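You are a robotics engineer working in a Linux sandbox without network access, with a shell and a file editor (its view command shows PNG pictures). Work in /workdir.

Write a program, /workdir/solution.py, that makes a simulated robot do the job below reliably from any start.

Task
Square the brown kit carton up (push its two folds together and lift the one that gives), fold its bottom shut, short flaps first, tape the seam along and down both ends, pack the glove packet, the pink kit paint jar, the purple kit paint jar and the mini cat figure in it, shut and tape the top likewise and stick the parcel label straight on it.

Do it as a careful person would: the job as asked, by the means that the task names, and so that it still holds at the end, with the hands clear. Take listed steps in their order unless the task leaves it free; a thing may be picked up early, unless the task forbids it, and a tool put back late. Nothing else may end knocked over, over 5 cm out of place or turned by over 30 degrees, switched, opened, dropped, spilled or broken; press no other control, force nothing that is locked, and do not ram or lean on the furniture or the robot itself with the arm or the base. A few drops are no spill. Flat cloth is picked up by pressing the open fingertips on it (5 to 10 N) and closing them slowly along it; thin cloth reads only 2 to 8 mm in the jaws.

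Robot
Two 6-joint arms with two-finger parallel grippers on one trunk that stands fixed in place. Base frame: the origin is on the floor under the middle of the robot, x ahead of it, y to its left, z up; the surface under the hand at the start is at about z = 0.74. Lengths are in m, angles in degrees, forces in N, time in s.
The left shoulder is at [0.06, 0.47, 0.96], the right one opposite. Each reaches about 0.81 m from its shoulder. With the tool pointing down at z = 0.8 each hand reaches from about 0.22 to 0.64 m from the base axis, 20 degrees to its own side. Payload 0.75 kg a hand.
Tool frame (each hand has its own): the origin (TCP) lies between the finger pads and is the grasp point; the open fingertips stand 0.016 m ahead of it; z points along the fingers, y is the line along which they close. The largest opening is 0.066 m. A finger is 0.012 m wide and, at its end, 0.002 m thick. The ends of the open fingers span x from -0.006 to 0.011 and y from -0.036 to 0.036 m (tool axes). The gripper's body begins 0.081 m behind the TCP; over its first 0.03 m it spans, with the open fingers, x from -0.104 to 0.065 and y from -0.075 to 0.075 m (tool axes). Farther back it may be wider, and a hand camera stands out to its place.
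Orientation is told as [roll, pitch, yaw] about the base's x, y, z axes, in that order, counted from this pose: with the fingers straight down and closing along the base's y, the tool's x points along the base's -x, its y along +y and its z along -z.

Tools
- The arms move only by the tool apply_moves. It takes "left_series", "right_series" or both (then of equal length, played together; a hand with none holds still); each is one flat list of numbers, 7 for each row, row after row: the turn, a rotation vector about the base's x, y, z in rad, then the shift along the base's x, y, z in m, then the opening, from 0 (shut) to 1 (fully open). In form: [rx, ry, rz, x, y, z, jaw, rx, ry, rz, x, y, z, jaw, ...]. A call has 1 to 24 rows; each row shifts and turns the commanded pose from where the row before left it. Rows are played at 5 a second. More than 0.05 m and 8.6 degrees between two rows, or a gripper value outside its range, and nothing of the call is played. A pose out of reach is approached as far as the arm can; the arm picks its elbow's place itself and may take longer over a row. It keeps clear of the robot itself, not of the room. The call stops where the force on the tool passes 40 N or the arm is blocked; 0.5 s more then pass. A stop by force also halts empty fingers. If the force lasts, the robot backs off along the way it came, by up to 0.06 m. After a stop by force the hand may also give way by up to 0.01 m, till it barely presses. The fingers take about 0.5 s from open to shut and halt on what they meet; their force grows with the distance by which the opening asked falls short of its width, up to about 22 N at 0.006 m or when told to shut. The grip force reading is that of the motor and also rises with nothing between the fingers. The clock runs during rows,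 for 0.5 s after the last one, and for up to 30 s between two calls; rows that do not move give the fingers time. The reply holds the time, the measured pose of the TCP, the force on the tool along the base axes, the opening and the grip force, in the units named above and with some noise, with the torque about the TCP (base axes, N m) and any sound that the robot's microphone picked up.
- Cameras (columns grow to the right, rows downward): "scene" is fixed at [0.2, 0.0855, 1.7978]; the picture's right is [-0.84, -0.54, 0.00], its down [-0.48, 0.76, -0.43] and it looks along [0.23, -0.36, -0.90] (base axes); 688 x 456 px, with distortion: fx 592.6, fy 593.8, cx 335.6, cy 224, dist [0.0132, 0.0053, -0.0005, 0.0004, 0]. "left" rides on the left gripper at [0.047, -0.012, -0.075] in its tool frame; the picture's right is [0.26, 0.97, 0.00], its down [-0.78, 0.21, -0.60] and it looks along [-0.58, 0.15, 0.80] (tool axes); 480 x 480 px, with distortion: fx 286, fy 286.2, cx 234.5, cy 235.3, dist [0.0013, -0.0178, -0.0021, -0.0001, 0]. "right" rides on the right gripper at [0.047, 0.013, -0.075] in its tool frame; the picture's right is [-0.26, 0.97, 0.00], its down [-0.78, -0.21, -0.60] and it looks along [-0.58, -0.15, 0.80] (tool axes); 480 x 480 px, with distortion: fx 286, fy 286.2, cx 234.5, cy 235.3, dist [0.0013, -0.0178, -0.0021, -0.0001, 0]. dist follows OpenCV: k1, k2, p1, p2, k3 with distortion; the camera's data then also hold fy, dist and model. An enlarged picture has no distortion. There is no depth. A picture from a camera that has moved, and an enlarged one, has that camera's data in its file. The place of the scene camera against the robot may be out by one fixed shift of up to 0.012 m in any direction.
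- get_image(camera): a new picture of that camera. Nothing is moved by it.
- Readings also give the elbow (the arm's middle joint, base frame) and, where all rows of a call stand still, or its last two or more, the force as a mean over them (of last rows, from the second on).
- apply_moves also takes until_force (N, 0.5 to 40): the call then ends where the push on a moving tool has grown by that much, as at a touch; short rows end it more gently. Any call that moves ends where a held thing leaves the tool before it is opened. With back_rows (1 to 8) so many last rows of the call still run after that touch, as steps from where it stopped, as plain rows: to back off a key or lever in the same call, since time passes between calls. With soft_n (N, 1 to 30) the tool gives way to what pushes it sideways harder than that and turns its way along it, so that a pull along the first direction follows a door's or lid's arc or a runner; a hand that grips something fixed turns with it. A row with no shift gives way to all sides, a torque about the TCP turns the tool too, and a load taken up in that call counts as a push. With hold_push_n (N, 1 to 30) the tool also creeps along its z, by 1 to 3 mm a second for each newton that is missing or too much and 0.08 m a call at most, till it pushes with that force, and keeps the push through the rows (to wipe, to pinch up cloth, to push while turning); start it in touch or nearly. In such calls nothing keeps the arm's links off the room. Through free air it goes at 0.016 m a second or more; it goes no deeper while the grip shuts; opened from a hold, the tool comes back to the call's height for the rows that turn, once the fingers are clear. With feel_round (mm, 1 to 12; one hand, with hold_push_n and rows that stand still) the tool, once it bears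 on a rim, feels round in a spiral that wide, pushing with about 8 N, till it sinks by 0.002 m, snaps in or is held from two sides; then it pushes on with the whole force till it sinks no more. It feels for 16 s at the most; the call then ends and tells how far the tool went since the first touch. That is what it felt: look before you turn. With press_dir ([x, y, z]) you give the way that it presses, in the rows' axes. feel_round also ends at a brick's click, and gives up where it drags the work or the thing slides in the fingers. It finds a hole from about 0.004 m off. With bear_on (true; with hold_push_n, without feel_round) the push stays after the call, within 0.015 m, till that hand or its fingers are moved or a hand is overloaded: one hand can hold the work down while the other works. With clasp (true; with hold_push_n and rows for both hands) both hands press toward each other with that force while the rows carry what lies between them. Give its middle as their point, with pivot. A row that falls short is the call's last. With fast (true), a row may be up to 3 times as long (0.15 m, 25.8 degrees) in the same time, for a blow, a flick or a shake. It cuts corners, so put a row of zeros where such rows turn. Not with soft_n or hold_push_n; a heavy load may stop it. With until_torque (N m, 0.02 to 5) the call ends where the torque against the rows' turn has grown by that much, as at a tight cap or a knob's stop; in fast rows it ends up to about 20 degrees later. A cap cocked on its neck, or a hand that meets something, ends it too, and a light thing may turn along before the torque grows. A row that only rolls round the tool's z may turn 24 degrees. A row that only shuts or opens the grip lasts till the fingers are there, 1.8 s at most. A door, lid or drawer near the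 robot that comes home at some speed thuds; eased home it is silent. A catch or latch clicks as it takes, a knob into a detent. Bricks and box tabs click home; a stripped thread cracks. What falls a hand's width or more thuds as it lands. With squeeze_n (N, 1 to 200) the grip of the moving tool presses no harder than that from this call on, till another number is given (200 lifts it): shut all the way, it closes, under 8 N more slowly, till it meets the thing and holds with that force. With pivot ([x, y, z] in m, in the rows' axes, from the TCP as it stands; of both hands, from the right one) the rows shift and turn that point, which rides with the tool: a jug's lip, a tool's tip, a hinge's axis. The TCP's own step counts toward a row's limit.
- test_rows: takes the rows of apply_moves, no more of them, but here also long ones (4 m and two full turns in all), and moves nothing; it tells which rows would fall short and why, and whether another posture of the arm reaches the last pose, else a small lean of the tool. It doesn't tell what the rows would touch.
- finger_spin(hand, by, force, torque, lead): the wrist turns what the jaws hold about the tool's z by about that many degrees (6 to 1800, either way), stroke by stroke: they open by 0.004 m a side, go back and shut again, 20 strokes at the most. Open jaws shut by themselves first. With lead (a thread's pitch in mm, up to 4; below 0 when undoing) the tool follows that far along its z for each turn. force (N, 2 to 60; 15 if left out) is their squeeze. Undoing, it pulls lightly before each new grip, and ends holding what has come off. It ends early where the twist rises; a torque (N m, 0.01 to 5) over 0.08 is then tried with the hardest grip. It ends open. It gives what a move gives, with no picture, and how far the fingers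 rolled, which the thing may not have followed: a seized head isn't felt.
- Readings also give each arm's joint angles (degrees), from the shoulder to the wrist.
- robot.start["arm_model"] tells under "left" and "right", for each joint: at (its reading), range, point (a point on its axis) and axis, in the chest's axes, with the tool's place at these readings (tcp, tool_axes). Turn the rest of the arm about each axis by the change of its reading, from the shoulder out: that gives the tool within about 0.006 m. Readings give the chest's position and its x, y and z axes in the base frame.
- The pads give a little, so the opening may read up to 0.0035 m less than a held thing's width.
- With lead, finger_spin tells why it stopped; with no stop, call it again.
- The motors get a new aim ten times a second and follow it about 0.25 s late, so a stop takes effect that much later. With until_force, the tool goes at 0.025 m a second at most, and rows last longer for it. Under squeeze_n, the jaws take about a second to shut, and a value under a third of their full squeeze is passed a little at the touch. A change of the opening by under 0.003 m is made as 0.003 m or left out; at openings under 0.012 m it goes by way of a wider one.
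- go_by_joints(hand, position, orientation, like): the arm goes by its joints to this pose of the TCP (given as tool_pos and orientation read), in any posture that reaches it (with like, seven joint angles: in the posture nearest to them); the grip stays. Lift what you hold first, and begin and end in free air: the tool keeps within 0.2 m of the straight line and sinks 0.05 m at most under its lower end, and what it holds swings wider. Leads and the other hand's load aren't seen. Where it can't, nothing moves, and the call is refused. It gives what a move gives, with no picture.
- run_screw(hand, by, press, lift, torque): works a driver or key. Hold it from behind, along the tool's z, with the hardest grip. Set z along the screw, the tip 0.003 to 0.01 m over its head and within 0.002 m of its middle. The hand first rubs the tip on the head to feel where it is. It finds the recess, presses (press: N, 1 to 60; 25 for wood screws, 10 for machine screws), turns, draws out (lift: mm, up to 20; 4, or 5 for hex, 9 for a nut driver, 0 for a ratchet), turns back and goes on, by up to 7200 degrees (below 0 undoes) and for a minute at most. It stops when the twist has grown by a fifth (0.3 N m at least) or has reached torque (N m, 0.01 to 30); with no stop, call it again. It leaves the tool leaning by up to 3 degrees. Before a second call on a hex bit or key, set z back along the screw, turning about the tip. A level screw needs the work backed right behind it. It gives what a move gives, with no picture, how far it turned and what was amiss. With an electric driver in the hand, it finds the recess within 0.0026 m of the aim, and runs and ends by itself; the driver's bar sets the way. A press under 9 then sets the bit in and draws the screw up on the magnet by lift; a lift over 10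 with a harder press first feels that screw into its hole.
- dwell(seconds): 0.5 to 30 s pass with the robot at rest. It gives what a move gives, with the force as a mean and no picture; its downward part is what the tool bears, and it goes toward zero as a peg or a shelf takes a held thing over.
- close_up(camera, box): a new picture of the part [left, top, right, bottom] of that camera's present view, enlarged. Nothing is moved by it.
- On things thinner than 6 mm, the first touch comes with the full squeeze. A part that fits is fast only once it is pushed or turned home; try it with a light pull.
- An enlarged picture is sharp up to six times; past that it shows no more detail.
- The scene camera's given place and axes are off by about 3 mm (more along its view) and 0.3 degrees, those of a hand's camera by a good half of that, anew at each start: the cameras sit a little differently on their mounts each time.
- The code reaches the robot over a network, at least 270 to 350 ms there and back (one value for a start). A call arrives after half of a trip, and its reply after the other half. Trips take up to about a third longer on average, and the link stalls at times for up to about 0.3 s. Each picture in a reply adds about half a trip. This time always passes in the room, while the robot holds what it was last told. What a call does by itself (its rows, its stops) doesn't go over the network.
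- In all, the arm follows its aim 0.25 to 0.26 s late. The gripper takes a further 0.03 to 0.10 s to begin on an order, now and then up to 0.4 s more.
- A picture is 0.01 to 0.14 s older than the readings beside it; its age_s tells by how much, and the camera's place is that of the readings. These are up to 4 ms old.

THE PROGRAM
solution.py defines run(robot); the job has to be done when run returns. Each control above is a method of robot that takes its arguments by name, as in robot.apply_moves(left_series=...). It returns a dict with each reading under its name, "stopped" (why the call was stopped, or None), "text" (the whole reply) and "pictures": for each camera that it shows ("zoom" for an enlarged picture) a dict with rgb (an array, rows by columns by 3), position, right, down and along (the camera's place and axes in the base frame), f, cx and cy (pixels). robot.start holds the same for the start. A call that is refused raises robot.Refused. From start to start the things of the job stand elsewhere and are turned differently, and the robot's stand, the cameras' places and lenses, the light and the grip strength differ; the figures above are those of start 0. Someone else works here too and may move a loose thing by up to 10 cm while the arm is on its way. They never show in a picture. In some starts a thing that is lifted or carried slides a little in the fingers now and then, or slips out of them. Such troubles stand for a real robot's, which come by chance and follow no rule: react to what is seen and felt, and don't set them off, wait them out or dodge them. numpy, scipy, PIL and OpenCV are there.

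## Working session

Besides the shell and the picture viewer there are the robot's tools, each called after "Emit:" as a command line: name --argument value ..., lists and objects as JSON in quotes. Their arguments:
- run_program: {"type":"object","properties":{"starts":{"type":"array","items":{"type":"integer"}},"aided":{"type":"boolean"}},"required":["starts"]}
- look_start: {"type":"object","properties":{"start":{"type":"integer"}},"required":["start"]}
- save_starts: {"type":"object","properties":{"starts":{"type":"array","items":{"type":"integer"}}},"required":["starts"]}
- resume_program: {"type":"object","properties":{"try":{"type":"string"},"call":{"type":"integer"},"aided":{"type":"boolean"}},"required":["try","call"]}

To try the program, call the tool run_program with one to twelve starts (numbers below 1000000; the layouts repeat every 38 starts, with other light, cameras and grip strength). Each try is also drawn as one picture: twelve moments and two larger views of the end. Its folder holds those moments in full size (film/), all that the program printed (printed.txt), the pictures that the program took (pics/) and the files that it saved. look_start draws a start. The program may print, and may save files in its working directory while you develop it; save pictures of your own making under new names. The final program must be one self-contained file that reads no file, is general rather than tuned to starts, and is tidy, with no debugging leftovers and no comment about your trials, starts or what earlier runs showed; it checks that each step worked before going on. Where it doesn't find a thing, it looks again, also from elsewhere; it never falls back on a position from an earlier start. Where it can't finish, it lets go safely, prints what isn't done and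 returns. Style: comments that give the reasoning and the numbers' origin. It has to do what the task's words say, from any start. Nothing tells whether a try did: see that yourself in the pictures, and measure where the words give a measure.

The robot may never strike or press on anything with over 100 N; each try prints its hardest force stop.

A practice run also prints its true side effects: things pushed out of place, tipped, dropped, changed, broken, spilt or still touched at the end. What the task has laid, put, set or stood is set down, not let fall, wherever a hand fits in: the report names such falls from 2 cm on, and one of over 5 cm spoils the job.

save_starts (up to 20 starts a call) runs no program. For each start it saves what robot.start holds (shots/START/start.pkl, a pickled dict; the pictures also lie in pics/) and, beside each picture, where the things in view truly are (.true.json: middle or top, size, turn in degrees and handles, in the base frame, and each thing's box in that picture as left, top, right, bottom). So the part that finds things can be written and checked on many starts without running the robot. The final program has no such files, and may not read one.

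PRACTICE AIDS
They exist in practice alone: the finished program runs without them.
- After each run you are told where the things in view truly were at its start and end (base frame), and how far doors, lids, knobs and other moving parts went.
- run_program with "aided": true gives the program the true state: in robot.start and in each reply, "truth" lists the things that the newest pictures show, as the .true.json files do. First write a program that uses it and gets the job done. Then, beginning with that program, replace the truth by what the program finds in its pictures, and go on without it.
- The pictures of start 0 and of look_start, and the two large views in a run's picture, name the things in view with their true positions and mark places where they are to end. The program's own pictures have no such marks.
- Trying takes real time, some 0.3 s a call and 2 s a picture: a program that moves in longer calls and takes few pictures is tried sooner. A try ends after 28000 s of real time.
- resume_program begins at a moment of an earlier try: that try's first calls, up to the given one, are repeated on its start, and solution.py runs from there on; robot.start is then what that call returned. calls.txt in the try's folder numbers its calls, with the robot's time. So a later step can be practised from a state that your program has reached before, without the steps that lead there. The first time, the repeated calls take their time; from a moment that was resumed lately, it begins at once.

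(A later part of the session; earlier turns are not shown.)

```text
truly, at the end (base frame, m): brown kit carton middle [0.443, -0.163, 0.742], turned -105.0 degrees; glove packet middle [0.323, 0.213, 0.753], turned -65.0 degrees; brown kit carton inside top [0.4, -0.151, 0.818], turned -105.0 degrees; kit paint jar middle [0.477, 0.223, 0.765], turned -164.0 degrees; kit paint jar middle [0.278, 0.064, 0.765], turned -73.0 degrees; mini cat figure middle [0.407, 0.045, 0.778], turned 51.0 degrees; parcel label middle [0.558, 0.132, 0.815], turned -62.0 degrees; brown kit carton right bottom flap middle [0.313, -0.319, 0.745], turned to 1.3 degrees (shut 90.0, open 0.0); brown kit carton back bottom flap middle [0.318, -0.285, 0.752], turned to -1.2 degrees (shut 90.0, open 0.0); brown kit carton back wall middle [0.404, -0.308, 0.751], turned to 178.0 degrees (shut 90.0, open 0.0); brown kit carton back top flap middle [0.49, -0.331, 0.751], turned to 0.5 degrees (shut 90.0, open 0.0); red tape gun middle [0.397, -0.138, 0.8], turned 128.0 degrees; brown kit carton front bottom flap middle [0.357, -0.14, 0.742], turned to -0.0 degrees (shut 90.0, open 0.0); label feeder middle [0.581, 0.144, 0.777], turned -62.0 degrees; brown kit carton left bottom flap middle [0.37, -0.107, 0.748], turned to 0.4 degrees (shut 90.0, open 0.0); brown kit carton left wall middle [0.452, -0.129, 0.748], turned to 2.0 degrees (shut 90.0, open 0.0)
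truly, parts that move: brown kit carton front bottom flap turns from 90 (shut) to 0 (open) degrees: 0 at the start, 0 to 0 on the way, -0 at the end; brown kit carton left bottom flap turns from 90 (shut) to 0 (open) degrees: 0 at the start, 0 to 0.4 on the way, 0.4 at the end; brown kit carton left wall turns from 90 (shut) to 0 (open) degrees: 2 at the start, 2 to 2 on the way, 2 at the end; brown kit carton back bottom flap turns from 90 (shut) to 0 (open) degrees: 0 at the start, -1.2 to 0 on the way, -1.2 at the end; brown kit carton back wall turns from 90 (shut) to 0 (open) degrees: 178 at the start, 178 to 178 on the way, 178 at the end; brown kit carton left top flap turns from 90 (shut) to 0 (open) degrees: 0 at the start, -0.9 to 0 on the way, -0.9 at the end; brown kit carton front top flap turns from 90 (shut) to 0 (open) degrees: 0 at the start, 0 to 1.1 on the way, 1.1 at the end; brown kit carton back top flap turns from 90 (shut) to 0 (open) degrees: 0 at the start, 0 to 0.5 on the way, 0.5 at the end

start 12: the program ran to its end; ended at 251 s after 125 calls; force stops 0; side effects: pk pink was dropped, not set down; kit paint jar was let fall 9 cm into its place; picture: runs/119_start12/film.png
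truly, at the start (base frame, m): glove packet middle [0.447, 0.049, 0.753], turned 79.0 degrees; brown kit carton inside top [0.407, -0.143, 0.818], turned -103.0 degrees; kit paint jar middle [0.326, 0.16, 0.765], turned -100.0 degrees; kit paint jar middle [0.396, 0.249, 0.765], turned 69.0 degrees; mini cat figure middle [0.53, 0.012, 0.778], turned -90.0 degrees; parcel label middle [0.614, 0.107, 0.815], turned -86.0 degrees; brown kit carton left bottom flap middle [0.375, -0.1, 0.748], turned to 0.0 degrees (shut 90.0, open 0.0); brown kit carton front bottom flap middle [0.364, -0.133, 0.742], turned to 0.0 degrees (shut 90.0, open 0.0); brown kit carton back bottom flap middle [0.331, -0.279, 0.751], turned to 0.0 degrees (shut 90.0, open 0.0); brown kit carton left wall middle [0.458, -0.119, 0.748], turned to 2.0 degrees (shut 90.0, open 0.0); brown kit carton back wall middle [0.417, -0.299, 0.751], turned to 178.0 degrees (shut 90.0, open 0.0); brown kit carton left top flap middle [0.541, -0.137, 0.748], turned to 0.0 degrees (shut 90.0, open 0.0); brown kit carton front top flap middle [0.537, -0.172, 0.742], turned to 0.0 degrees (shut 90.0, open 0.0); label feeder middle [0.64, 0.109, 0.777], turned -86.0 degrees
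truly, at the end (base frame, m): brown kit carton middle [0.45, -0.153, 0.742], turned -103.0 degrees; glove packet middle [0.452, 0.103, 0.753], turned 94.0 degrees; brown kit carton inside top [0.407, -0.143, 0.818], turned -103.0 degrees; kit paint jar middle [0.389, 0.099, 0.765], turned -52.0 degrees; kit paint jar middle [0.452, 0.119, 0.79], turned 102.0 degrees; mini cat figure middle [0.53, 0.012, 0.778], turned -90.0 degrees; parcel label middle [0.614, 0.107, 0.815], turned -86.0 degrees; brown kit carton right bottom flap middle [0.327, -0.314, 0.744], turned to 0.0 degrees (shut 90.0, open 0.0); brown kit carton back bottom flap middle [0.331, -0.279, 0.751], turned to 0.0 degrees (shut 90.0, open 0.0); brown kit carton back wall middle [0.417, -0.299, 0.751], turned to 178.0 degrees (shut 90.0, open 0.0); brown kit carton back top flap middle [0.504, -0.319, 0.751], turned to 0.0 degrees (shut 90.0, open 0.0); red tape gun middle [0.463, -0.184, 0.8], turned 85.0 degrees; brown kit carton front bottom flap middle [0.364, -0.133, 0.742], turned to 0.4 degrees (shut 90.0, open 0.0); brown kit carton left bottom flap middle [0.375, -0.1, 0.749], turned to -1.3 degrees (shut 90.0, open 0.0); brown kit carton left wall middle [0.458, -0.119, 0.748], turned to 2.0 degrees (shut 90.0, open 0.0)
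truly, parts that move: brown kit carton left bottom flap turns from 90 (shut) to 0 (open) degrees: 0 at the start, -1.3 to 0 on the way, -1.3 at the end; brown kit carton front bottom flap turns from 90 (shut) to 0 (open) degrees: 0 at the start, 0 to 0.4 on the way, 0.4 at the end; brown kit carton back bottom flap turns from 90 (shut) to 0 (open) degrees: 0 at the start, 0 to 0 on the way, 0 at the end; brown kit carton left wall turns from 90 (shut) to 0 (open) degrees: 2 at the start, 2 to 2 on the way, 2 at the end; brown kit carton back wall turns from 90 (shut) to 0 (open) degrees: 178 at the start, 178 to 178 on the way, 178 at the end; brown kit carton left top flap turns from 90 (shut) to 0 (open) degrees: 0 at the start, -1.2 to 0 on the way, -1.2 at the end; brown kit carton front top flap turns from 90 (shut) to 0 (open) degrees: 0 at the start, 0 to 0.8 on the way, 0.8 at the end; brown kit carton back top flap turns from 90 (shut) to 0 (open) degrees: 0 at the start, 0 to 0 on the way, 0 at the end

start 18: the program ran to its end; ended at 276 s after 150 calls; force stops 0; side effects: pk gloves was dropped, not set down; pk pink was dropped, not set down; pk purple was dropped, not set down; glove packet was let fall 13 cm into its place; kit paint jar was let fall 8 cm into its place; kit paint jar was let fall 8 cm into its place; picture: runs/119_start18/film.png
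truly, at the start (base frame, m): brown kit carton middle [0.472, -0.206, 0.742], turned -78.0 degrees; glove packet middle [0.349, 0.324, 0.753], turned -36.0 degrees; brown kit carton inside top [0.428, -0.215, 0.818], turned -78.0 degrees; kit paint jar middle [0.342, 0.198, 0.765], turned 164.0 degrees; kit paint jar middle [0.354, -0.02, 0.765], turned 60.0 degrees; mini cat figure middle [0.475, 0.011, 0.778], turned 127.0 degrees; parcel label middle [0.574, 0.144, 0.815], turned -88.0 degrees; label feeder middle [0.6, 0.146, 0.777], turned -88.0 degrees; brown kit carton left bottom flap middle [0.381, -0.19, 0.748], turned to 0.0 degrees (shut 90.0, open 0.0); brown kit carton front bottom flap middle [0.385, -0.225, 0.742], turned to 0.1 degrees (shut 90.0, open 0.0); brown kit carton left wall middle [0.464, -0.172, 0.748], turned to 2.0 degrees (shut 90.0, open 0.0); brown kit carton back bottom flap middle [0.416, -0.371, 0.751], turned to 0.0 degrees (shut 90.0, open 0.0); brown kit carton left top flap middle [0.547, -0.154, 0.748], turned to 0.0 degrees (shut 90.0, open 0.0); brown kit carton front top flap middle [0.559, -0.188, 0.742], turned to 0.0 degrees (shut 90.0, open 0.0); brown kit carton back wall middle [0.503, -0.353, 0.751], turned to 178.0 degrees (shut 90.0, open 0.0); brown kit carton back top flap middle [0.59, -0.334, 0.751], turned to 0.0 degrees (shut 90.0, open 0.0)
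truly, at the end (base frame, m): brown kit carton middle [0.472, -0.201, 0.742], turned -79.0 degrees; glove packet middle [0.441, 0.102, 0.753], turned -72.0 degrees; brown kit carton inside top [0.428, -0.21, 0.819], turned -79.0 degrees; kit paint jar middle [0.394, 0.163, 0.765], turned 118.0 degrees; kit paint jar middle [0.373, 0.222, 0.765], turned 78.0 degrees; mini cat figure middle [0.524, 0.065, 0.753], turned 98.0 degrees; parcel label middle [0.574, 0.144, 0.815], turned -88.0 degrees; brown kit carton back bottom flap middle [0.413, -0.365, 0.751], turned to 0.0 degrees (shut 90.0, open 0.0); brown kit carton back wall middle [0.5, -0.348, 0.751], turned to 178.0 degrees (shut 90.0, open 0.0); brown kit carton front bottom flap middle [0.385, -0.218, 0.742], turned to 0.2 degrees (shut 90.0, open 0.0); brown kit carton left bottom flap middle [0.382, -0.183, 0.748], turned to 0.0 degrees (shut 90.0, open 0.0); brown kit carton left wall middle [0.465, -0.167, 0.748], turned to 2.0 degrees (shut 90.0, open 0.0); brown kit carton back top flap middle [0.587, -0.332, 0.751], turned to 0.0 degrees (shut 90.0, open 0.0); label feeder middle [0.6, 0.146, 0.777], turned -88.0 degrees; red tape gun middle [0.51, -0.028, 0.778], turned 150.0 degrees
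truly, parts that move: brown kit carton left bottom flap turns from 90 (shut) to 0 (open) degrees: 0 at the start, 0 to 0 on the way, 0 at the end; brown kit carton front bottom flap turns from 90 (shut) to 0 (open) degrees: 0.1 at the start, 0.1 to 0.2 on the way, 0.2 at the end; brown kit carton left wall turns from 90 (shut) to 0 (open) degrees: 2 at the start, 2 to 2 on the way, 2 at the end; brown kit carton back bottom flap turns from 90 (shut) to 0 (open) degrees: 0 at the start, 0 to 0 on the way, 0 at the end; brown kit carton left top flap turns from 90 (shut) to 0 (open) degrees: 0 at the start, 0 to 0.6 on the way, 0.6 at the end; brown kit carton front top flap turns from 90 (shut) to 0 (open) degrees: 0 at the start, -0.2 to 0 on the way, -0.2 at the end; brown kit carton back wall turns from 90 (shut) to 0 (open) degrees: 178 at the start, 178 to 178 on the way, 178 at the end; brown kit carton back top flap turns from 90 (shut) to 0 (open) degrees: 0 at the start, 0 to 0 on the way, 0 at the end

start 20: the program ran to its end; ended at 349 s after 169 calls; force stops 0; side effects: pk gloves was dropped, not set down; pk pink was dropped, not set down; pk purple was dropped, not set down; glove packet was let fall 8 cm into its place; kit paint jar was let fall 8 cm into its place; kit paint jar was let fall 7 cm into its place; picture: runs/119_start20/film.png
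truly, at the start (base frame, m): brown kit carton middle [0.464, -0.145, 0.742], turned -104.0 degrees; glove packet middle [0.346, 0.185, 0.753], turned 166.0 degrees; brown kit carton inside top [0.42, -0.134, 0.818], turned -104.0 degrees; kit paint jar middle [0.467, 0.113, 0.765], turned 133.0 degrees; kit paint jar middle [0.564, 0.289, 0.765], turned 110.0 degrees; mini cat figure middle [0.475, 0.025, 0.778], turned 101.0 degrees; parcel label middle [0.63, 0.152, 0.815], turned -70.0 degrees; brown kit carton left bottom flap middle [0.39, -0.09, 0.748], turned to 0.0 degrees (shut 90.0, open 0.0); brown kit carton front bottom flap middle [0.377, -0.123, 0.742], turned to 0.0 degrees (shut 90.0, open 0.0); brown kit carton left wall middle [0.472, -0.11, 0.748], turned to 2.0 degrees (shut 90.0, open 0.0); brown kit carton back bottom flap middle [0.341, -0.268, 0.751], turned to 0.0 degrees (shut 90.0, open 0.0); brown kit carton back wall middle [0.427, -0.29, 0.751], turned to 178.0 degrees (shut 90.0, open 0.0); brown kit carton left top flap middle [0.555, -0.131, 0.748], turned to 0.0 degrees (shut 90.0, open 0.0); brown kit carton front top flap middle [0.55, -0.166, 0.742], turned to 0.0 degrees (shut 90.0, open 0.0); label feeder middle [0.655, 0.161, 0.777], turned -70.0 degrees; brown kit carton back top flap middle [0.514, -0.312, 0.751], turned to 0.0 degrees (shut 90.0, open 0.0)
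truly, at the end (base frame, m): glove packet middle [0.344, 0.103, 0.753], turned 150.0 degrees; brown kit carton inside top [0.417, -0.129, 0.822], turned -105.0 degrees; kit paint jar middle [0.432, 0.163, 0.765], turned 127.0 degrees; kit paint jar middle [0.437, 0.231, 0.765], turned 87.0 degrees; mini cat figure middle [0.475, 0.025, 0.778], turned 101.0 degrees; parcel label middle [0.63, 0.152, 0.815], turned -70.0 degrees; red tape gun middle [0.402, -0.37, 0.797], turned 44.0 degrees; brown kit carton right bottom flap middle [0.332, -0.295, 0.742], turned to 0.2 degrees (shut 90.0, open 0.0); brown kit carton back bottom flap middle [0.337, -0.26, 0.749], turned to 0.1 degrees (shut 90.0, open 0.0); brown kit carton back wall middle [0.423, -0.283, 0.749], turned to 178.0 degrees (shut 90.0, open 0.0); brown kit carton back top flap middle [0.509, -0.305, 0.749], turned to 0.4 degrees (shut 90.0, open 0.0); brown kit carton front bottom flap middle [0.375, -0.115, 0.746], turned to 0.2 degrees (shut 90.0, open 0.0)
truly, parts that move: brown kit carton left bottom flap turns from 90 (shut) to 0 (open) degrees: 0 at the start, 0 to 0.2 on the way, 0.2 at the end; brown kit carton front bottom flap turns from 90 (shut) to 0 (open) degrees: 0 at the start, 0 to 0.2 on the way, 0.2 at the end; brown kit carton left wall turns from 90 (shut) to 0 (open) degrees: 2 at the start, 2 to 2 on the way, 2 at the end; brown kit carton back bottom flap turns from 90 (shut) to 0 (open) degrees: 0 at the start, 0 to 0.1 on the way, 0.1 at the end; brown kit carton back wall turns from 90 (shut) to 0 (open) degrees: 178 at the start, 178 to 178 on the way, 178 at the end; brown kit carton left top flap turns from 90 (shut) to 0 (open) degrees: 0 at the start, 0 to 0.1 on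 the way, 0.1 at the end; brown kit carton front top flap turns from 90 (shut) to 0 (open) degrees: 0 at the start, 0 to 0.1 on the way, 0.1 at the end; brown kit carton back top flap turns from 90 (shut) to 0 (open) degrees: 0 at the start, 0 to 0.6 on the way, 0.4 at the end

start 21: the program ran to its end; ended at 246 s after 125 calls; force stops 0; side effects: pk gloves was dropped, not set down; pk pink was dropped, not set down; pk purple was dropped, not set down; glove packet was let fall 13 cm into its place; kit paint jar was let fall 11 cm into its place; kit paint jar was let fall 9 cm into its place; picture: runs/119_start21/film.png
truly, at the start (base frame, m): brown kit carton middle [0.473, -0.185, 0.742], turned -61.0 degrees; glove packet middle [0.365, 0.209, 0.753], turned -141.0 degrees; brown kit carton inside top [0.434, -0.207, 0.818], turned -61.0 degrees; kit paint jar middle [0.451, 0.105, 0.765], turned -33.0 degrees; kit paint jar middle [0.519, 0.218, 0.765], turned -166.0 degrees; mini cat figure middle [0.413, 0.35, 0.778], turned 113.0 degrees; parcel label middle [0.589, 0.099, 0.815], turned -79.0 degrees; brown kit carton left bottom flap middle [0.382, -0.195, 0.748], turned to 0.0 degrees (shut 90.0, open 0.0); brown kit carton front bottom flap middle [0.396, -0.228, 0.742], turned to 0.0 degrees (shut 90.0, open 0.0); brown kit carton left wall middle [0.456, -0.154, 0.748], turned to 2.0 degrees (shut 90.0, open 0.0); brown kit carton left top flap middle [0.531, -0.113, 0.748], turned to 0.0 degrees (shut 90.0, open 0.0); brown kit carton front top flap middle [0.551, -0.142, 0.742], turned to 0.0 degrees (shut 90.0, open 0.0)
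truly, at the end (base frame, m): brown kit carton middle [0.474, -0.186, 0.742], turned -61.0 degrees; glove packet middle [0.478, 0.101, 0.753], turned -96.0 degrees; brown kit carton inside top [0.435, -0.207, 0.818], turned -61.0 degrees; kit paint jar middle [0.383, 0.108, 0.765], turned -111.0 degrees; kit paint jar middle [0.416, 0.227, 0.765], turned -89.0 degrees; mini cat figure middle [0.413, 0.35, 0.778], turned 113.0 degrees; parcel label middle [0.589, 0.099, 0.815], turned -79.0 degrees; brown kit carton back bottom flap middle [0.468, -0.36, 0.751], turned to 0.0 degrees (shut 90.0, open 0.0); brown kit carton front bottom flap middle [0.396, -0.228, 0.742], turned to 0.4 degrees (shut 90.0, open 0.0); brown kit carton left bottom flap middle [0.382, -0.196, 0.748], turned to -0.0 degrees (shut 90.0, open 0.0); brown kit carton back wall middle [0.546, -0.317, 0.751], turned to 178.0 degrees (shut 90.0, open 0.0); brown kit carton left wall middle [0.457, -0.155, 0.748], turned to 2.0 degrees (shut 90.0, open 0.0); red tape gun middle [0.439, -0.091, 0.792], turned 123.0 degrees
truly, parts that move: brown kit carton left bottom flap turns from 90 (shut) to 0 (open) degrees: 0 at the start, 0 to 0 on the way, -0 at the end; brown kit carton front bottom flap turns from 90 (shut) to 0 (open) degrees: 0 at the start, 0 to 0.4 on the way, 0.4 at the end; brown kit carton left wall turns from 90 (shut) to 0 (open) degrees: 2 at the start, 2 to 2 on the way, 2 at the end; brown kit carton left top flap turns from 90 (shut) to 0 (open) degrees: 0 at the start, 0 to 0 on the way, 0 at the end; brown kit carton front top flap turns from 90 (shut) to 0 (open) degrees: 0 at the start, 0 to 0 on the way, 0 at the end; brown kit carton back bottom flap turns from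 90 (shut) to 0 (open) degrees: 0 at the start, 0 to 0 on the way, 0 at the end; brown kit carton back wall turns from 90 (shut) to 0 (open) degrees: 178 at the start, 178 to 178 on the way, 178 at the end; brown kit carton back top flap turns from 90 (shut) to 0 (open) degrees: 0 at the start, 0 to 0.4 on the way, 0.4 at the end

start 24: the program ran to its end; ended at 173 s after 83 calls; force stops 0; side effects: pk gloves was dropped, not set down; glove packet was let fall 8 cm into its place; picture: runs/119_start24/film.png
truly, at the start (base frame, m): glove packet middle [0.395, 0.072, 0.753], turned 177.0 degrees; brown kit carton inside top [0.412, -0.255, 0.818], turned -112.0 degrees; kit paint jar middle [0.641, -0.117, 0.765], turned 115.0 degrees; kit paint jar middle [0.54, -0.091, 0.765], turned 109.0 degrees; mini cat figure middle [0.425, -0.025, 0.778], turned 52.0 degrees; parcel label middle [0.582, 0.072, 0.815], turned -94.0 degrees; brown kit carton back wall middle [0.397, -0.411, 0.751], turned to 178.0 degrees (shut 90.0, open 0.0); brown kit carton back bottom flap middle [0.315, -0.377, 0.751], turned to 0.0 degrees (shut 90.0, open 0.0); brown kit carton back top flap middle [0.48, -0.444, 0.751], turned to 0.0 degrees (shut 90.0, open 0.0); brown kit carton front bottom flap middle [0.371, -0.238, 0.742], turned to 0.0 degrees (shut 90.0, open 0.0); brown kit carton left wall middle [0.467, -0.239, 0.748], turned to 2.0 degrees (shut 90.0, open 0.0); brown kit carton left bottom flap middle [0.388, -0.207, 0.748], turned to 0.0 degrees (shut 90.0, open 0.0); brown kit carton front top flap middle [0.536, -0.305, 0.742], turned to 0.0 degrees (shut 90.0, open 0.0); brown kit carton left top flap middle [0.546, -0.271, 0.748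], turned to 0.0 degrees (shut 90.0, open 0.0); label feeder middle [0.608, 0.07, 0.777], turned -94.0 degrees
truly, at the end (base frame, m): brown kit carton middle [0.454, -0.272, 0.742], turned -112.0 degrees; glove packet middle [0.416, 0.197, 0.753], turned 158.0 degrees; brown kit carton inside top [0.413, -0.255, 0.818], turned -112.0 degrees; kit paint jar middle [0.68, -0.064, 0.765], turned 72.0 degrees; kit paint jar middle [0.54, -0.09, 0.765], turned 110.0 degrees; mini cat figure middle [0.498, 0.255, 0.753], turned 27.0 degrees; parcel label middle [0.582, 0.072, 0.815], turned -94.0 degrees; brown kit carton back bottom flap middle [0.315, -0.377, 0.751], turned to 0.0 degrees (shut 90.0, open 0.0); brown kit carton back wall middle [0.398, -0.411, 0.751], turned to 178.0 degrees (shut 90.0, open 0.0); brown kit carton back top flap middle [0.48, -0.444, 0.751], turned to 0.0 degrees (shut 90.0, open 0.0); brown kit carton front bottom flap middle [0.372, -0.239, 0.742], turned to 0.1 degrees (shut 90.0, open 0.0); brown kit carton left bottom flap middle [0.388, -0.207, 0.748], turned to 0.0 degrees (shut 90.0, open 0.0); brown kit carton left wall middle [0.467, -0.239, 0.748], turned to 2.0 degrees (shut 90.0, open 0.0); brown kit carton front top flap middle [0.536, -0.305, 0.742], turned to 0.0 degrees (shut 90.0, open 0.0); brown kit carton left top flap middle [0.546, -0.271, 0.748], turned to 0.3 degrees (shut 90.0, open 0.0)
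truly, parts that move: brown kit carton back wall turns from 90 (shut) to 0 (open) degrees: 178 at the start, 178 to 178 on the way, 178 at the end; brown kit carton back bottom flap turns from 90 (shut) to 0 (open) degrees: 0 at the start, 0 to 0 on the way, 0 at the end; brown kit carton back top flap turns from 90 (shut) to 0 (open) degrees: 0 at the start, 0 to 0 on the way, 0 at the end; brown kit carton front bottom flap turns from 90 (shut) to 0 (open) degrees: 0 at the start, 0 to 0.1 on the way, 0.1 at the end; brown kit carton left wall turns from 90 (shut) to 0 (open) degrees: 2 at the start, 2 to 2 on the way, 2 at the end; brown kit carton left bottom flap turns from 90 (shut) to 0 (open) degrees: 0 at the start, 0 to 0 on the way, 0 at the end; brown kit carton front top flap turns from 90 (shut) to 0 (open) degrees: 0 at the start, 0 to 0 on the way, 0 at the end; brown kit carton left top flap turns from 90 (shut) to 0 (open) degrees: 0 at the start, 0 to 0.3 on the way, 0.3 at the end

start 26: the program ran to its end; ended at 253 s after 129 calls; force stops 0; side effects: pk gloves was dropped, not set down; pk pink was dropped, not set down; pk purple was dropped, not set down; glove packet was let fall 8 cm into its place; kit paint jar was let fall 8 cm into its place; kit paint jar was let fall 9 cm into its place; picture: runs/119_start26/film.png
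truly, at the start (base frame, m): brown kit carton middle [0.446, -0.204, 0.742], turned -93.0 degrees; glove packet middle [0.394, 0.276, 0.753], turned 160.0 degrees; brown kit carton inside top [0.402, -0.202, 0.818], turned -93.0 degrees; kit paint jar middle [0.289, 0.208, 0.765], turned -54.0 degrees; kit paint jar middle [0.497, 0.002, 0.765], turned -1.0 degrees; mini cat figure middle [0.414, -0.057, 0.778], turned 25.0 degrees; parcel label middle [0.544, 0.145, 0.815], turned -90.0 degrees; brown kit carton left bottom flap middle [0.363, -0.165, 0.748], turned to 0.0 degrees (shut 90.0, open 0.0); brown kit carton front bottom flap middle [0.357, -0.2, 0.742], turned to 0.0 degrees (shut 90.0, open 0.0); brown kit carton back bottom flap middle [0.351, -0.35, 0.751], turned to 0.0 degrees (shut 90.0, open 0.0); brown kit carton left wall middle [0.448, -0.169, 0.748], turned to 2.0 degrees (shut 90.0, open 0.0); brown kit carton back wall middle [0.44, -0.354, 0.751], turned to 178.0 degrees (shut 90.0, open 0.0); label feeder middle [0.57, 0.145, 0.777], turned -90.0 degrees; brown kit carton left top flap middle [0.533, -0.173, 0.748], turned to 0.0 degrees (shut 90.0, open 0.0); brown kit carton front top flap middle [0.535, -0.208, 0.742], turned to 0.0 degrees (shut 90.0, open 0.0); brown kit carton back top flap middle [0.528, -0.358, 0.751], turned to 0.0 degrees (shut 90.0, open 0.0)
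truly, at the end (base frame, m): brown kit carton middle [0.446, -0.205, 0.742], turned -93.0 degrees; glove packet middle [0.404, 0.187, 0.753], turned 156.0 degrees; brown kit carton inside top [0.401, -0.203, 0.818], turned -93.0 degrees; kit paint jar middle [0.321, 0.167, 0.765], turned -61.0 degrees; kit paint jar middle [0.428, 0.088, 0.765], turned -2.0 degrees; mini cat figure middle [0.414, -0.057, 0.778], turned 25.0 degrees; parcel label middle [0.544, 0.145, 0.815], turned -90.0 degrees; brown kit carton back bottom flap middle [0.349, -0.35, 0.751], turned to 0.0 degrees (shut 90.0, open 0.0); brown kit carton back wall middle [0.438, -0.355, 0.751], turned to 178.0 degrees (shut 90.0, open 0.0); brown kit carton front bottom flap middle [0.357, -0.2, 0.742], turned to 0.0 degrees (shut 90.0, open 0.0); brown kit carton back top flap middle [0.527, -0.359, 0.751], turned to 0.0 degrees (shut 90.0, open 0.0); brown kit carton left bottom flap middle [0.363, -0.166, 0.748], turned to -0.0 degrees (shut 90.0, open 0.0); label feeder middle [0.57, 0.145, 0.777], turned -90.0 degrees; brown kit carton left wall middle [0.447, -0.17, 0.748], turned to 2.0 degrees (shut 90.0, open 0.0); brown kit carton front top flap middle [0.534, -0.21, 0.742], turned to -0.0 degrees (shut 90.0, open 0.0); brown kit carton left top flap middle [0.532, -0.174, 0.748], turned to 0.4 degrees (shut 90.0, open 0.0)
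truly, parts that move: brown kit carton left bottom flap turns from 90 (shut) to 0 (open) degrees: 0 at the start, 0 to 0 on the way, -0 at the end; brown kit carton front bottom flap turns from 90 (shut) to 0 (open) degrees: 0 at the start, 0 to 0 on the way, 0 at the end; brown kit carton back bottom flap turns from 90 (shut) to 0 (open) degrees: 0 at the start, 0 to 0 on the way, 0 at the end; brown kit carton left wall turns from 90 (shut) to 0 (open) degrees: 2 at the start, 2 to 2 on the way, 2 at the end; brown kit carton back wall turns from 90 (shut) to 0 (open) degrees: 178 at the start, 178 to 178 on the way, 178 at the end; brown kit carton left top flap turns from 90 (shut) to 0 (open) degrees: 0 at the start, 0 to 0.4 on the way, 0.4 at the end; brown kit carton front top flap turns from 90 (shut) to 0 (open) degrees: 0 at the start, 0 to 0 on the way, -0 at the end; brown kit carton back top flap turns from 90 (shut) to 0 (open) degrees: 0 at the start, 0 to 0 on the way, 0 at the end
```

```bash
cd /workdir; wc -l src/*.py; ls runs | tail -20; grep -H 'DROP\|trouble' runs/119_*/log.txt | cut -c1-260
```

```text
   279 src/a_geom.py
   293 src/b_motion.py
   281 src/c_vision.py
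    88 src/d_carton.py
   289 src/e_eyes.py
   127 src/f_sight.py
   239 src/g_fold.py
   164 src/h_pack.py
   219 src/i_tape.py
   251 src/j_open.py
   281 src/k_job.py
   180 src/x_dev.py
  2691 total
118_start15
118_start18
118_start20
118_start21
118_start24
118_start29
118_start30
118_start9
119_start1
119_start12
119_start18
119_start2
119_start20
119_start21
119_start24
119_start26
119_start30
119_start5
119_start7
119_start9
runs/119_start1/log.txt:118 DROP pink jar (4, 21) [424, 2, 765] -135.0 0 False
runs/119_start1/log.txt:trouble the left hand cannot reach [ 0.43 -0.    0.83]
runs/119_start1/log.txt:138 DROP glove packet (5, 13) [464, 108, 764] 10.0 90 False
runs/119_start1/log.txt:158 DROP purple jar (3, 7) [395, 108, 765] -23.0 0 False
runs/119_start1/log.txt:200 DROP tape gun (12, 24) unseen
runs/119_start12/log.txt:48 DROP pink jar (1, 6) [381, 167, 765] -98.0 0 False
runs/119_start12/log.txt:59 DROP pink jar (4, 14) [389, 91, 765] -60.0 0 False
runs/119_start12/log.txt:69 DROP purple jar (4, 13) [390, 161, 765] 39.0 0 False
runs/119_start12/log.txt:87 DROP purple jar (4, 11) [431, 30, 790] 35.0 88 False
runs/119_start12/log.txt:115 DROP tape gun (13, 24) [456, -184, 800] 85.0 90 [-8, -93, -16]
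runs/119_start18/log.txt:53 DROP pink jar (3, 5) [426, 223, 765] 146.0 0 False
runs/119_start18/log.txt:64 DROP pink jar (4, 10) [385, 170, 765] 118.0 0 False
runs/119_start18/log.txt:78 DROP glove packet (6, 11) [414, 82, 753] -64.0 0 False
runs/119_start18/log.txt:93 DROP glove packet (1, 13) [419, 83, 753] -63.0 0 False
runs/119_start18/log.txt:107 DROP purple jar (6, 8) [368, 224, 765] 79.0 0 False
runs/119_start18/log.txt:150 DROP tape gun (13, 24) unseen
runs/119_start2/log.txt:48 DROP pink jar (2, 5) [322, 316, 764] 43.0 88 False
runs/119_start2/log.txt:73 DROP glove packet (4, 6) [348, 178, 753] 164.0 0 False
runs/119_start2/log.txt:83 DROP glove packet (3, 5) [390, 87, 753] 156.0 0 False
runs/119_start2/log.txt:100 DROP purple jar (1, 5) [487, 180, 765] 109.0 0 False
runs/119_start2/log.txt:111 DROP purple jar (6, 11) [387, 185, 765] 66.0 0 False
runs/119_start2/log.txt:128 DROP tape gun (7, 24) [436, -169, 800] 118.0 90 [44, -83, -16]
runs/119_start20/log.txt:54 DROP pink jar (0, 7) [457, 112, 765] 133.0 0 False
runs/119_start20/log.txt:68 DROP pink jar (2, 7) [428, 163, 765] 127.0 0 False
runs/119_start20/log.txt:78 DROP glove packet (3, 7) [338, 103, 753] 150.0 0 False
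runs/119_start20/log.txt:88 DROP glove packet (0, 6) [340, 102, 753] 150.0 0 False
runs/119_start20/log.txt:99 DROP purple jar (2, 7) [483, 244, 765] 104.0 0 False
runs/119_start20/log.txt:111 DROP purple jar (2, 13) [432, 231, 765] 87.0 0 False
runs/119_start20/log.txt:128 DROP tape gun (5, 24) [543, -446, 769] 11.0 0 [-89, -35, 0]
runs/119_start20/log.txt:144 DROP tape gun (5, 24) [556, -520, 769] -6.0 0 [-94, -7, 0]
runs/119_start20/log.txt:159 DROP tape gun (21, 24) [401, -370, 797] 44.0 89 [-66, -65, -22]
runs/119_start21/log.txt:49 DROP pink jar (2, 7) [478, 147, 765] -47.0 0 False
runs/119_start21/log.txt:61 DROP pink jar (8, 12) [384, 105, 765] -111.0 0 False
runs/119_start21/log.txt:73 DROP glove packet (4, 11) [479, 98, 753] -96.0 0 False
runs/119_start21/log.txt:86 DROP purple jar (2, 6) [454, 172, 765] -160.0 0 False
runs/119_start21/log.txt:97 DROP purple jar (10, 17) [418, 224, 765] -89.0 0 False
runs/119_start21/log.txt:115 DROP tape gun (12, 24) [439, -94, 792] 123.0 90 [51, -80, -11]
runs/119_start24/log.txt:51 DROP glove packet (2, 5) [417, 125, 753] 167.0 0 False
runs/119_start24/log.txt:63 DROP glove packet (2, 4) [413, 196, 753] 158.0 0 False
runs/119_start24/log.txt:83 DROP tape gun (7, 24) unseen
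runs/119_start26/log.txt:46 DROP pink jar (0, 5) [282, 209, 765] -53.0 0 False
runs/119_start26/log.txt:56 DROP pink jar (1, 7) [313, 168, 765] -61.0 0 False
runs/119_start26/log.txt:69 DROP glove packet (1, 4) [397, 247, 753] 159.0 0 False
runs/119_start26/log.txt:83 DROP glove packet (2, 6) [396, 188, 753] 156.0 0 False
runs/119_start26/log.txt:96 DROP purple jar (2, 7) [416, 47, 765] -19.0 0 False
runs/119_start26/log.txt:112 DROP purple jar (2, 9) [421, 89, 765] -2.0 0 False
runs/119_start26/log.txt:129 DROP tape gun (16, 24) unseen
runs/119_start5/log.txt:48 DROP pink jar (1, 5) [397, 127, 765] -130.0 0 False
runs/119_start5/log.txt:65 DROP pink jar (4, 7) [371, 198, 765] -102.0 0 False
runs/119_start5/log.txt:76 DROP glove packet (7, 12) [389, 91, 753] 112.0 0 False
runs/119_start5/log.txt:97 DROP purple jar (8, 24) [524, 14, 765] 131.0 0 False
runs/119_start5/log.txt:117 DROP tape gun (4, 24) [416, -130, 779] 111.0 2 [49, -81, 3]
runs/119_start5/log.txt:136 DROP tape gun (10, 24) [475, -138, 779] 105.0 2 [41, -86, 3]
runs/119_start5/log.txt:152 DROP tape gun (5, 24) unseen
runs/119_start7/log.txt:50 DROP pink jar (3, 5) [426, 195, 765] -27.0 0 False
runs/119_start7/log.txt:60 DROP pink jar (1, 7) [390, 174, 765] -21.0 0 False
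runs/119_start7/log.txt:72 DROP glove packet (5, 20) [474, 8, 753] 116.0 0 False
runs/119_start7/log.txt:95 DROP tape gun (16, 24) unseen
runs/119_start9/log.txt:50 DROP pink jar (1, 5) [358, 167, 765] 178.0 0 False
runs/119_start9/log.txt:60 DROP pink jar (3, 5) [478, 219, 765] -164.0 0 False
runs/119_start9/log.txt:72 DROP glove packet (6, 11) [341, 128, 753] -65.0 0 False
runs/119_start9/log.txt:90 DROP purple jar (3, 7) [375, 121, 765] -101.0 0 False
runs/119_start9/log.txt:105 DROP purple jar (4, 10) [278, 61, 765] -73.0 0 False
runs/119_start9/log.txt:121 DROP tape gun (15, 24) [545, -532, 769] 18.0 0 [-83, -46, 0]
runs/119_start9/log.txt:138 DROP tape gun (6, 24) [396, -141, 800] 128.0 89 [59, -73, -16]
```

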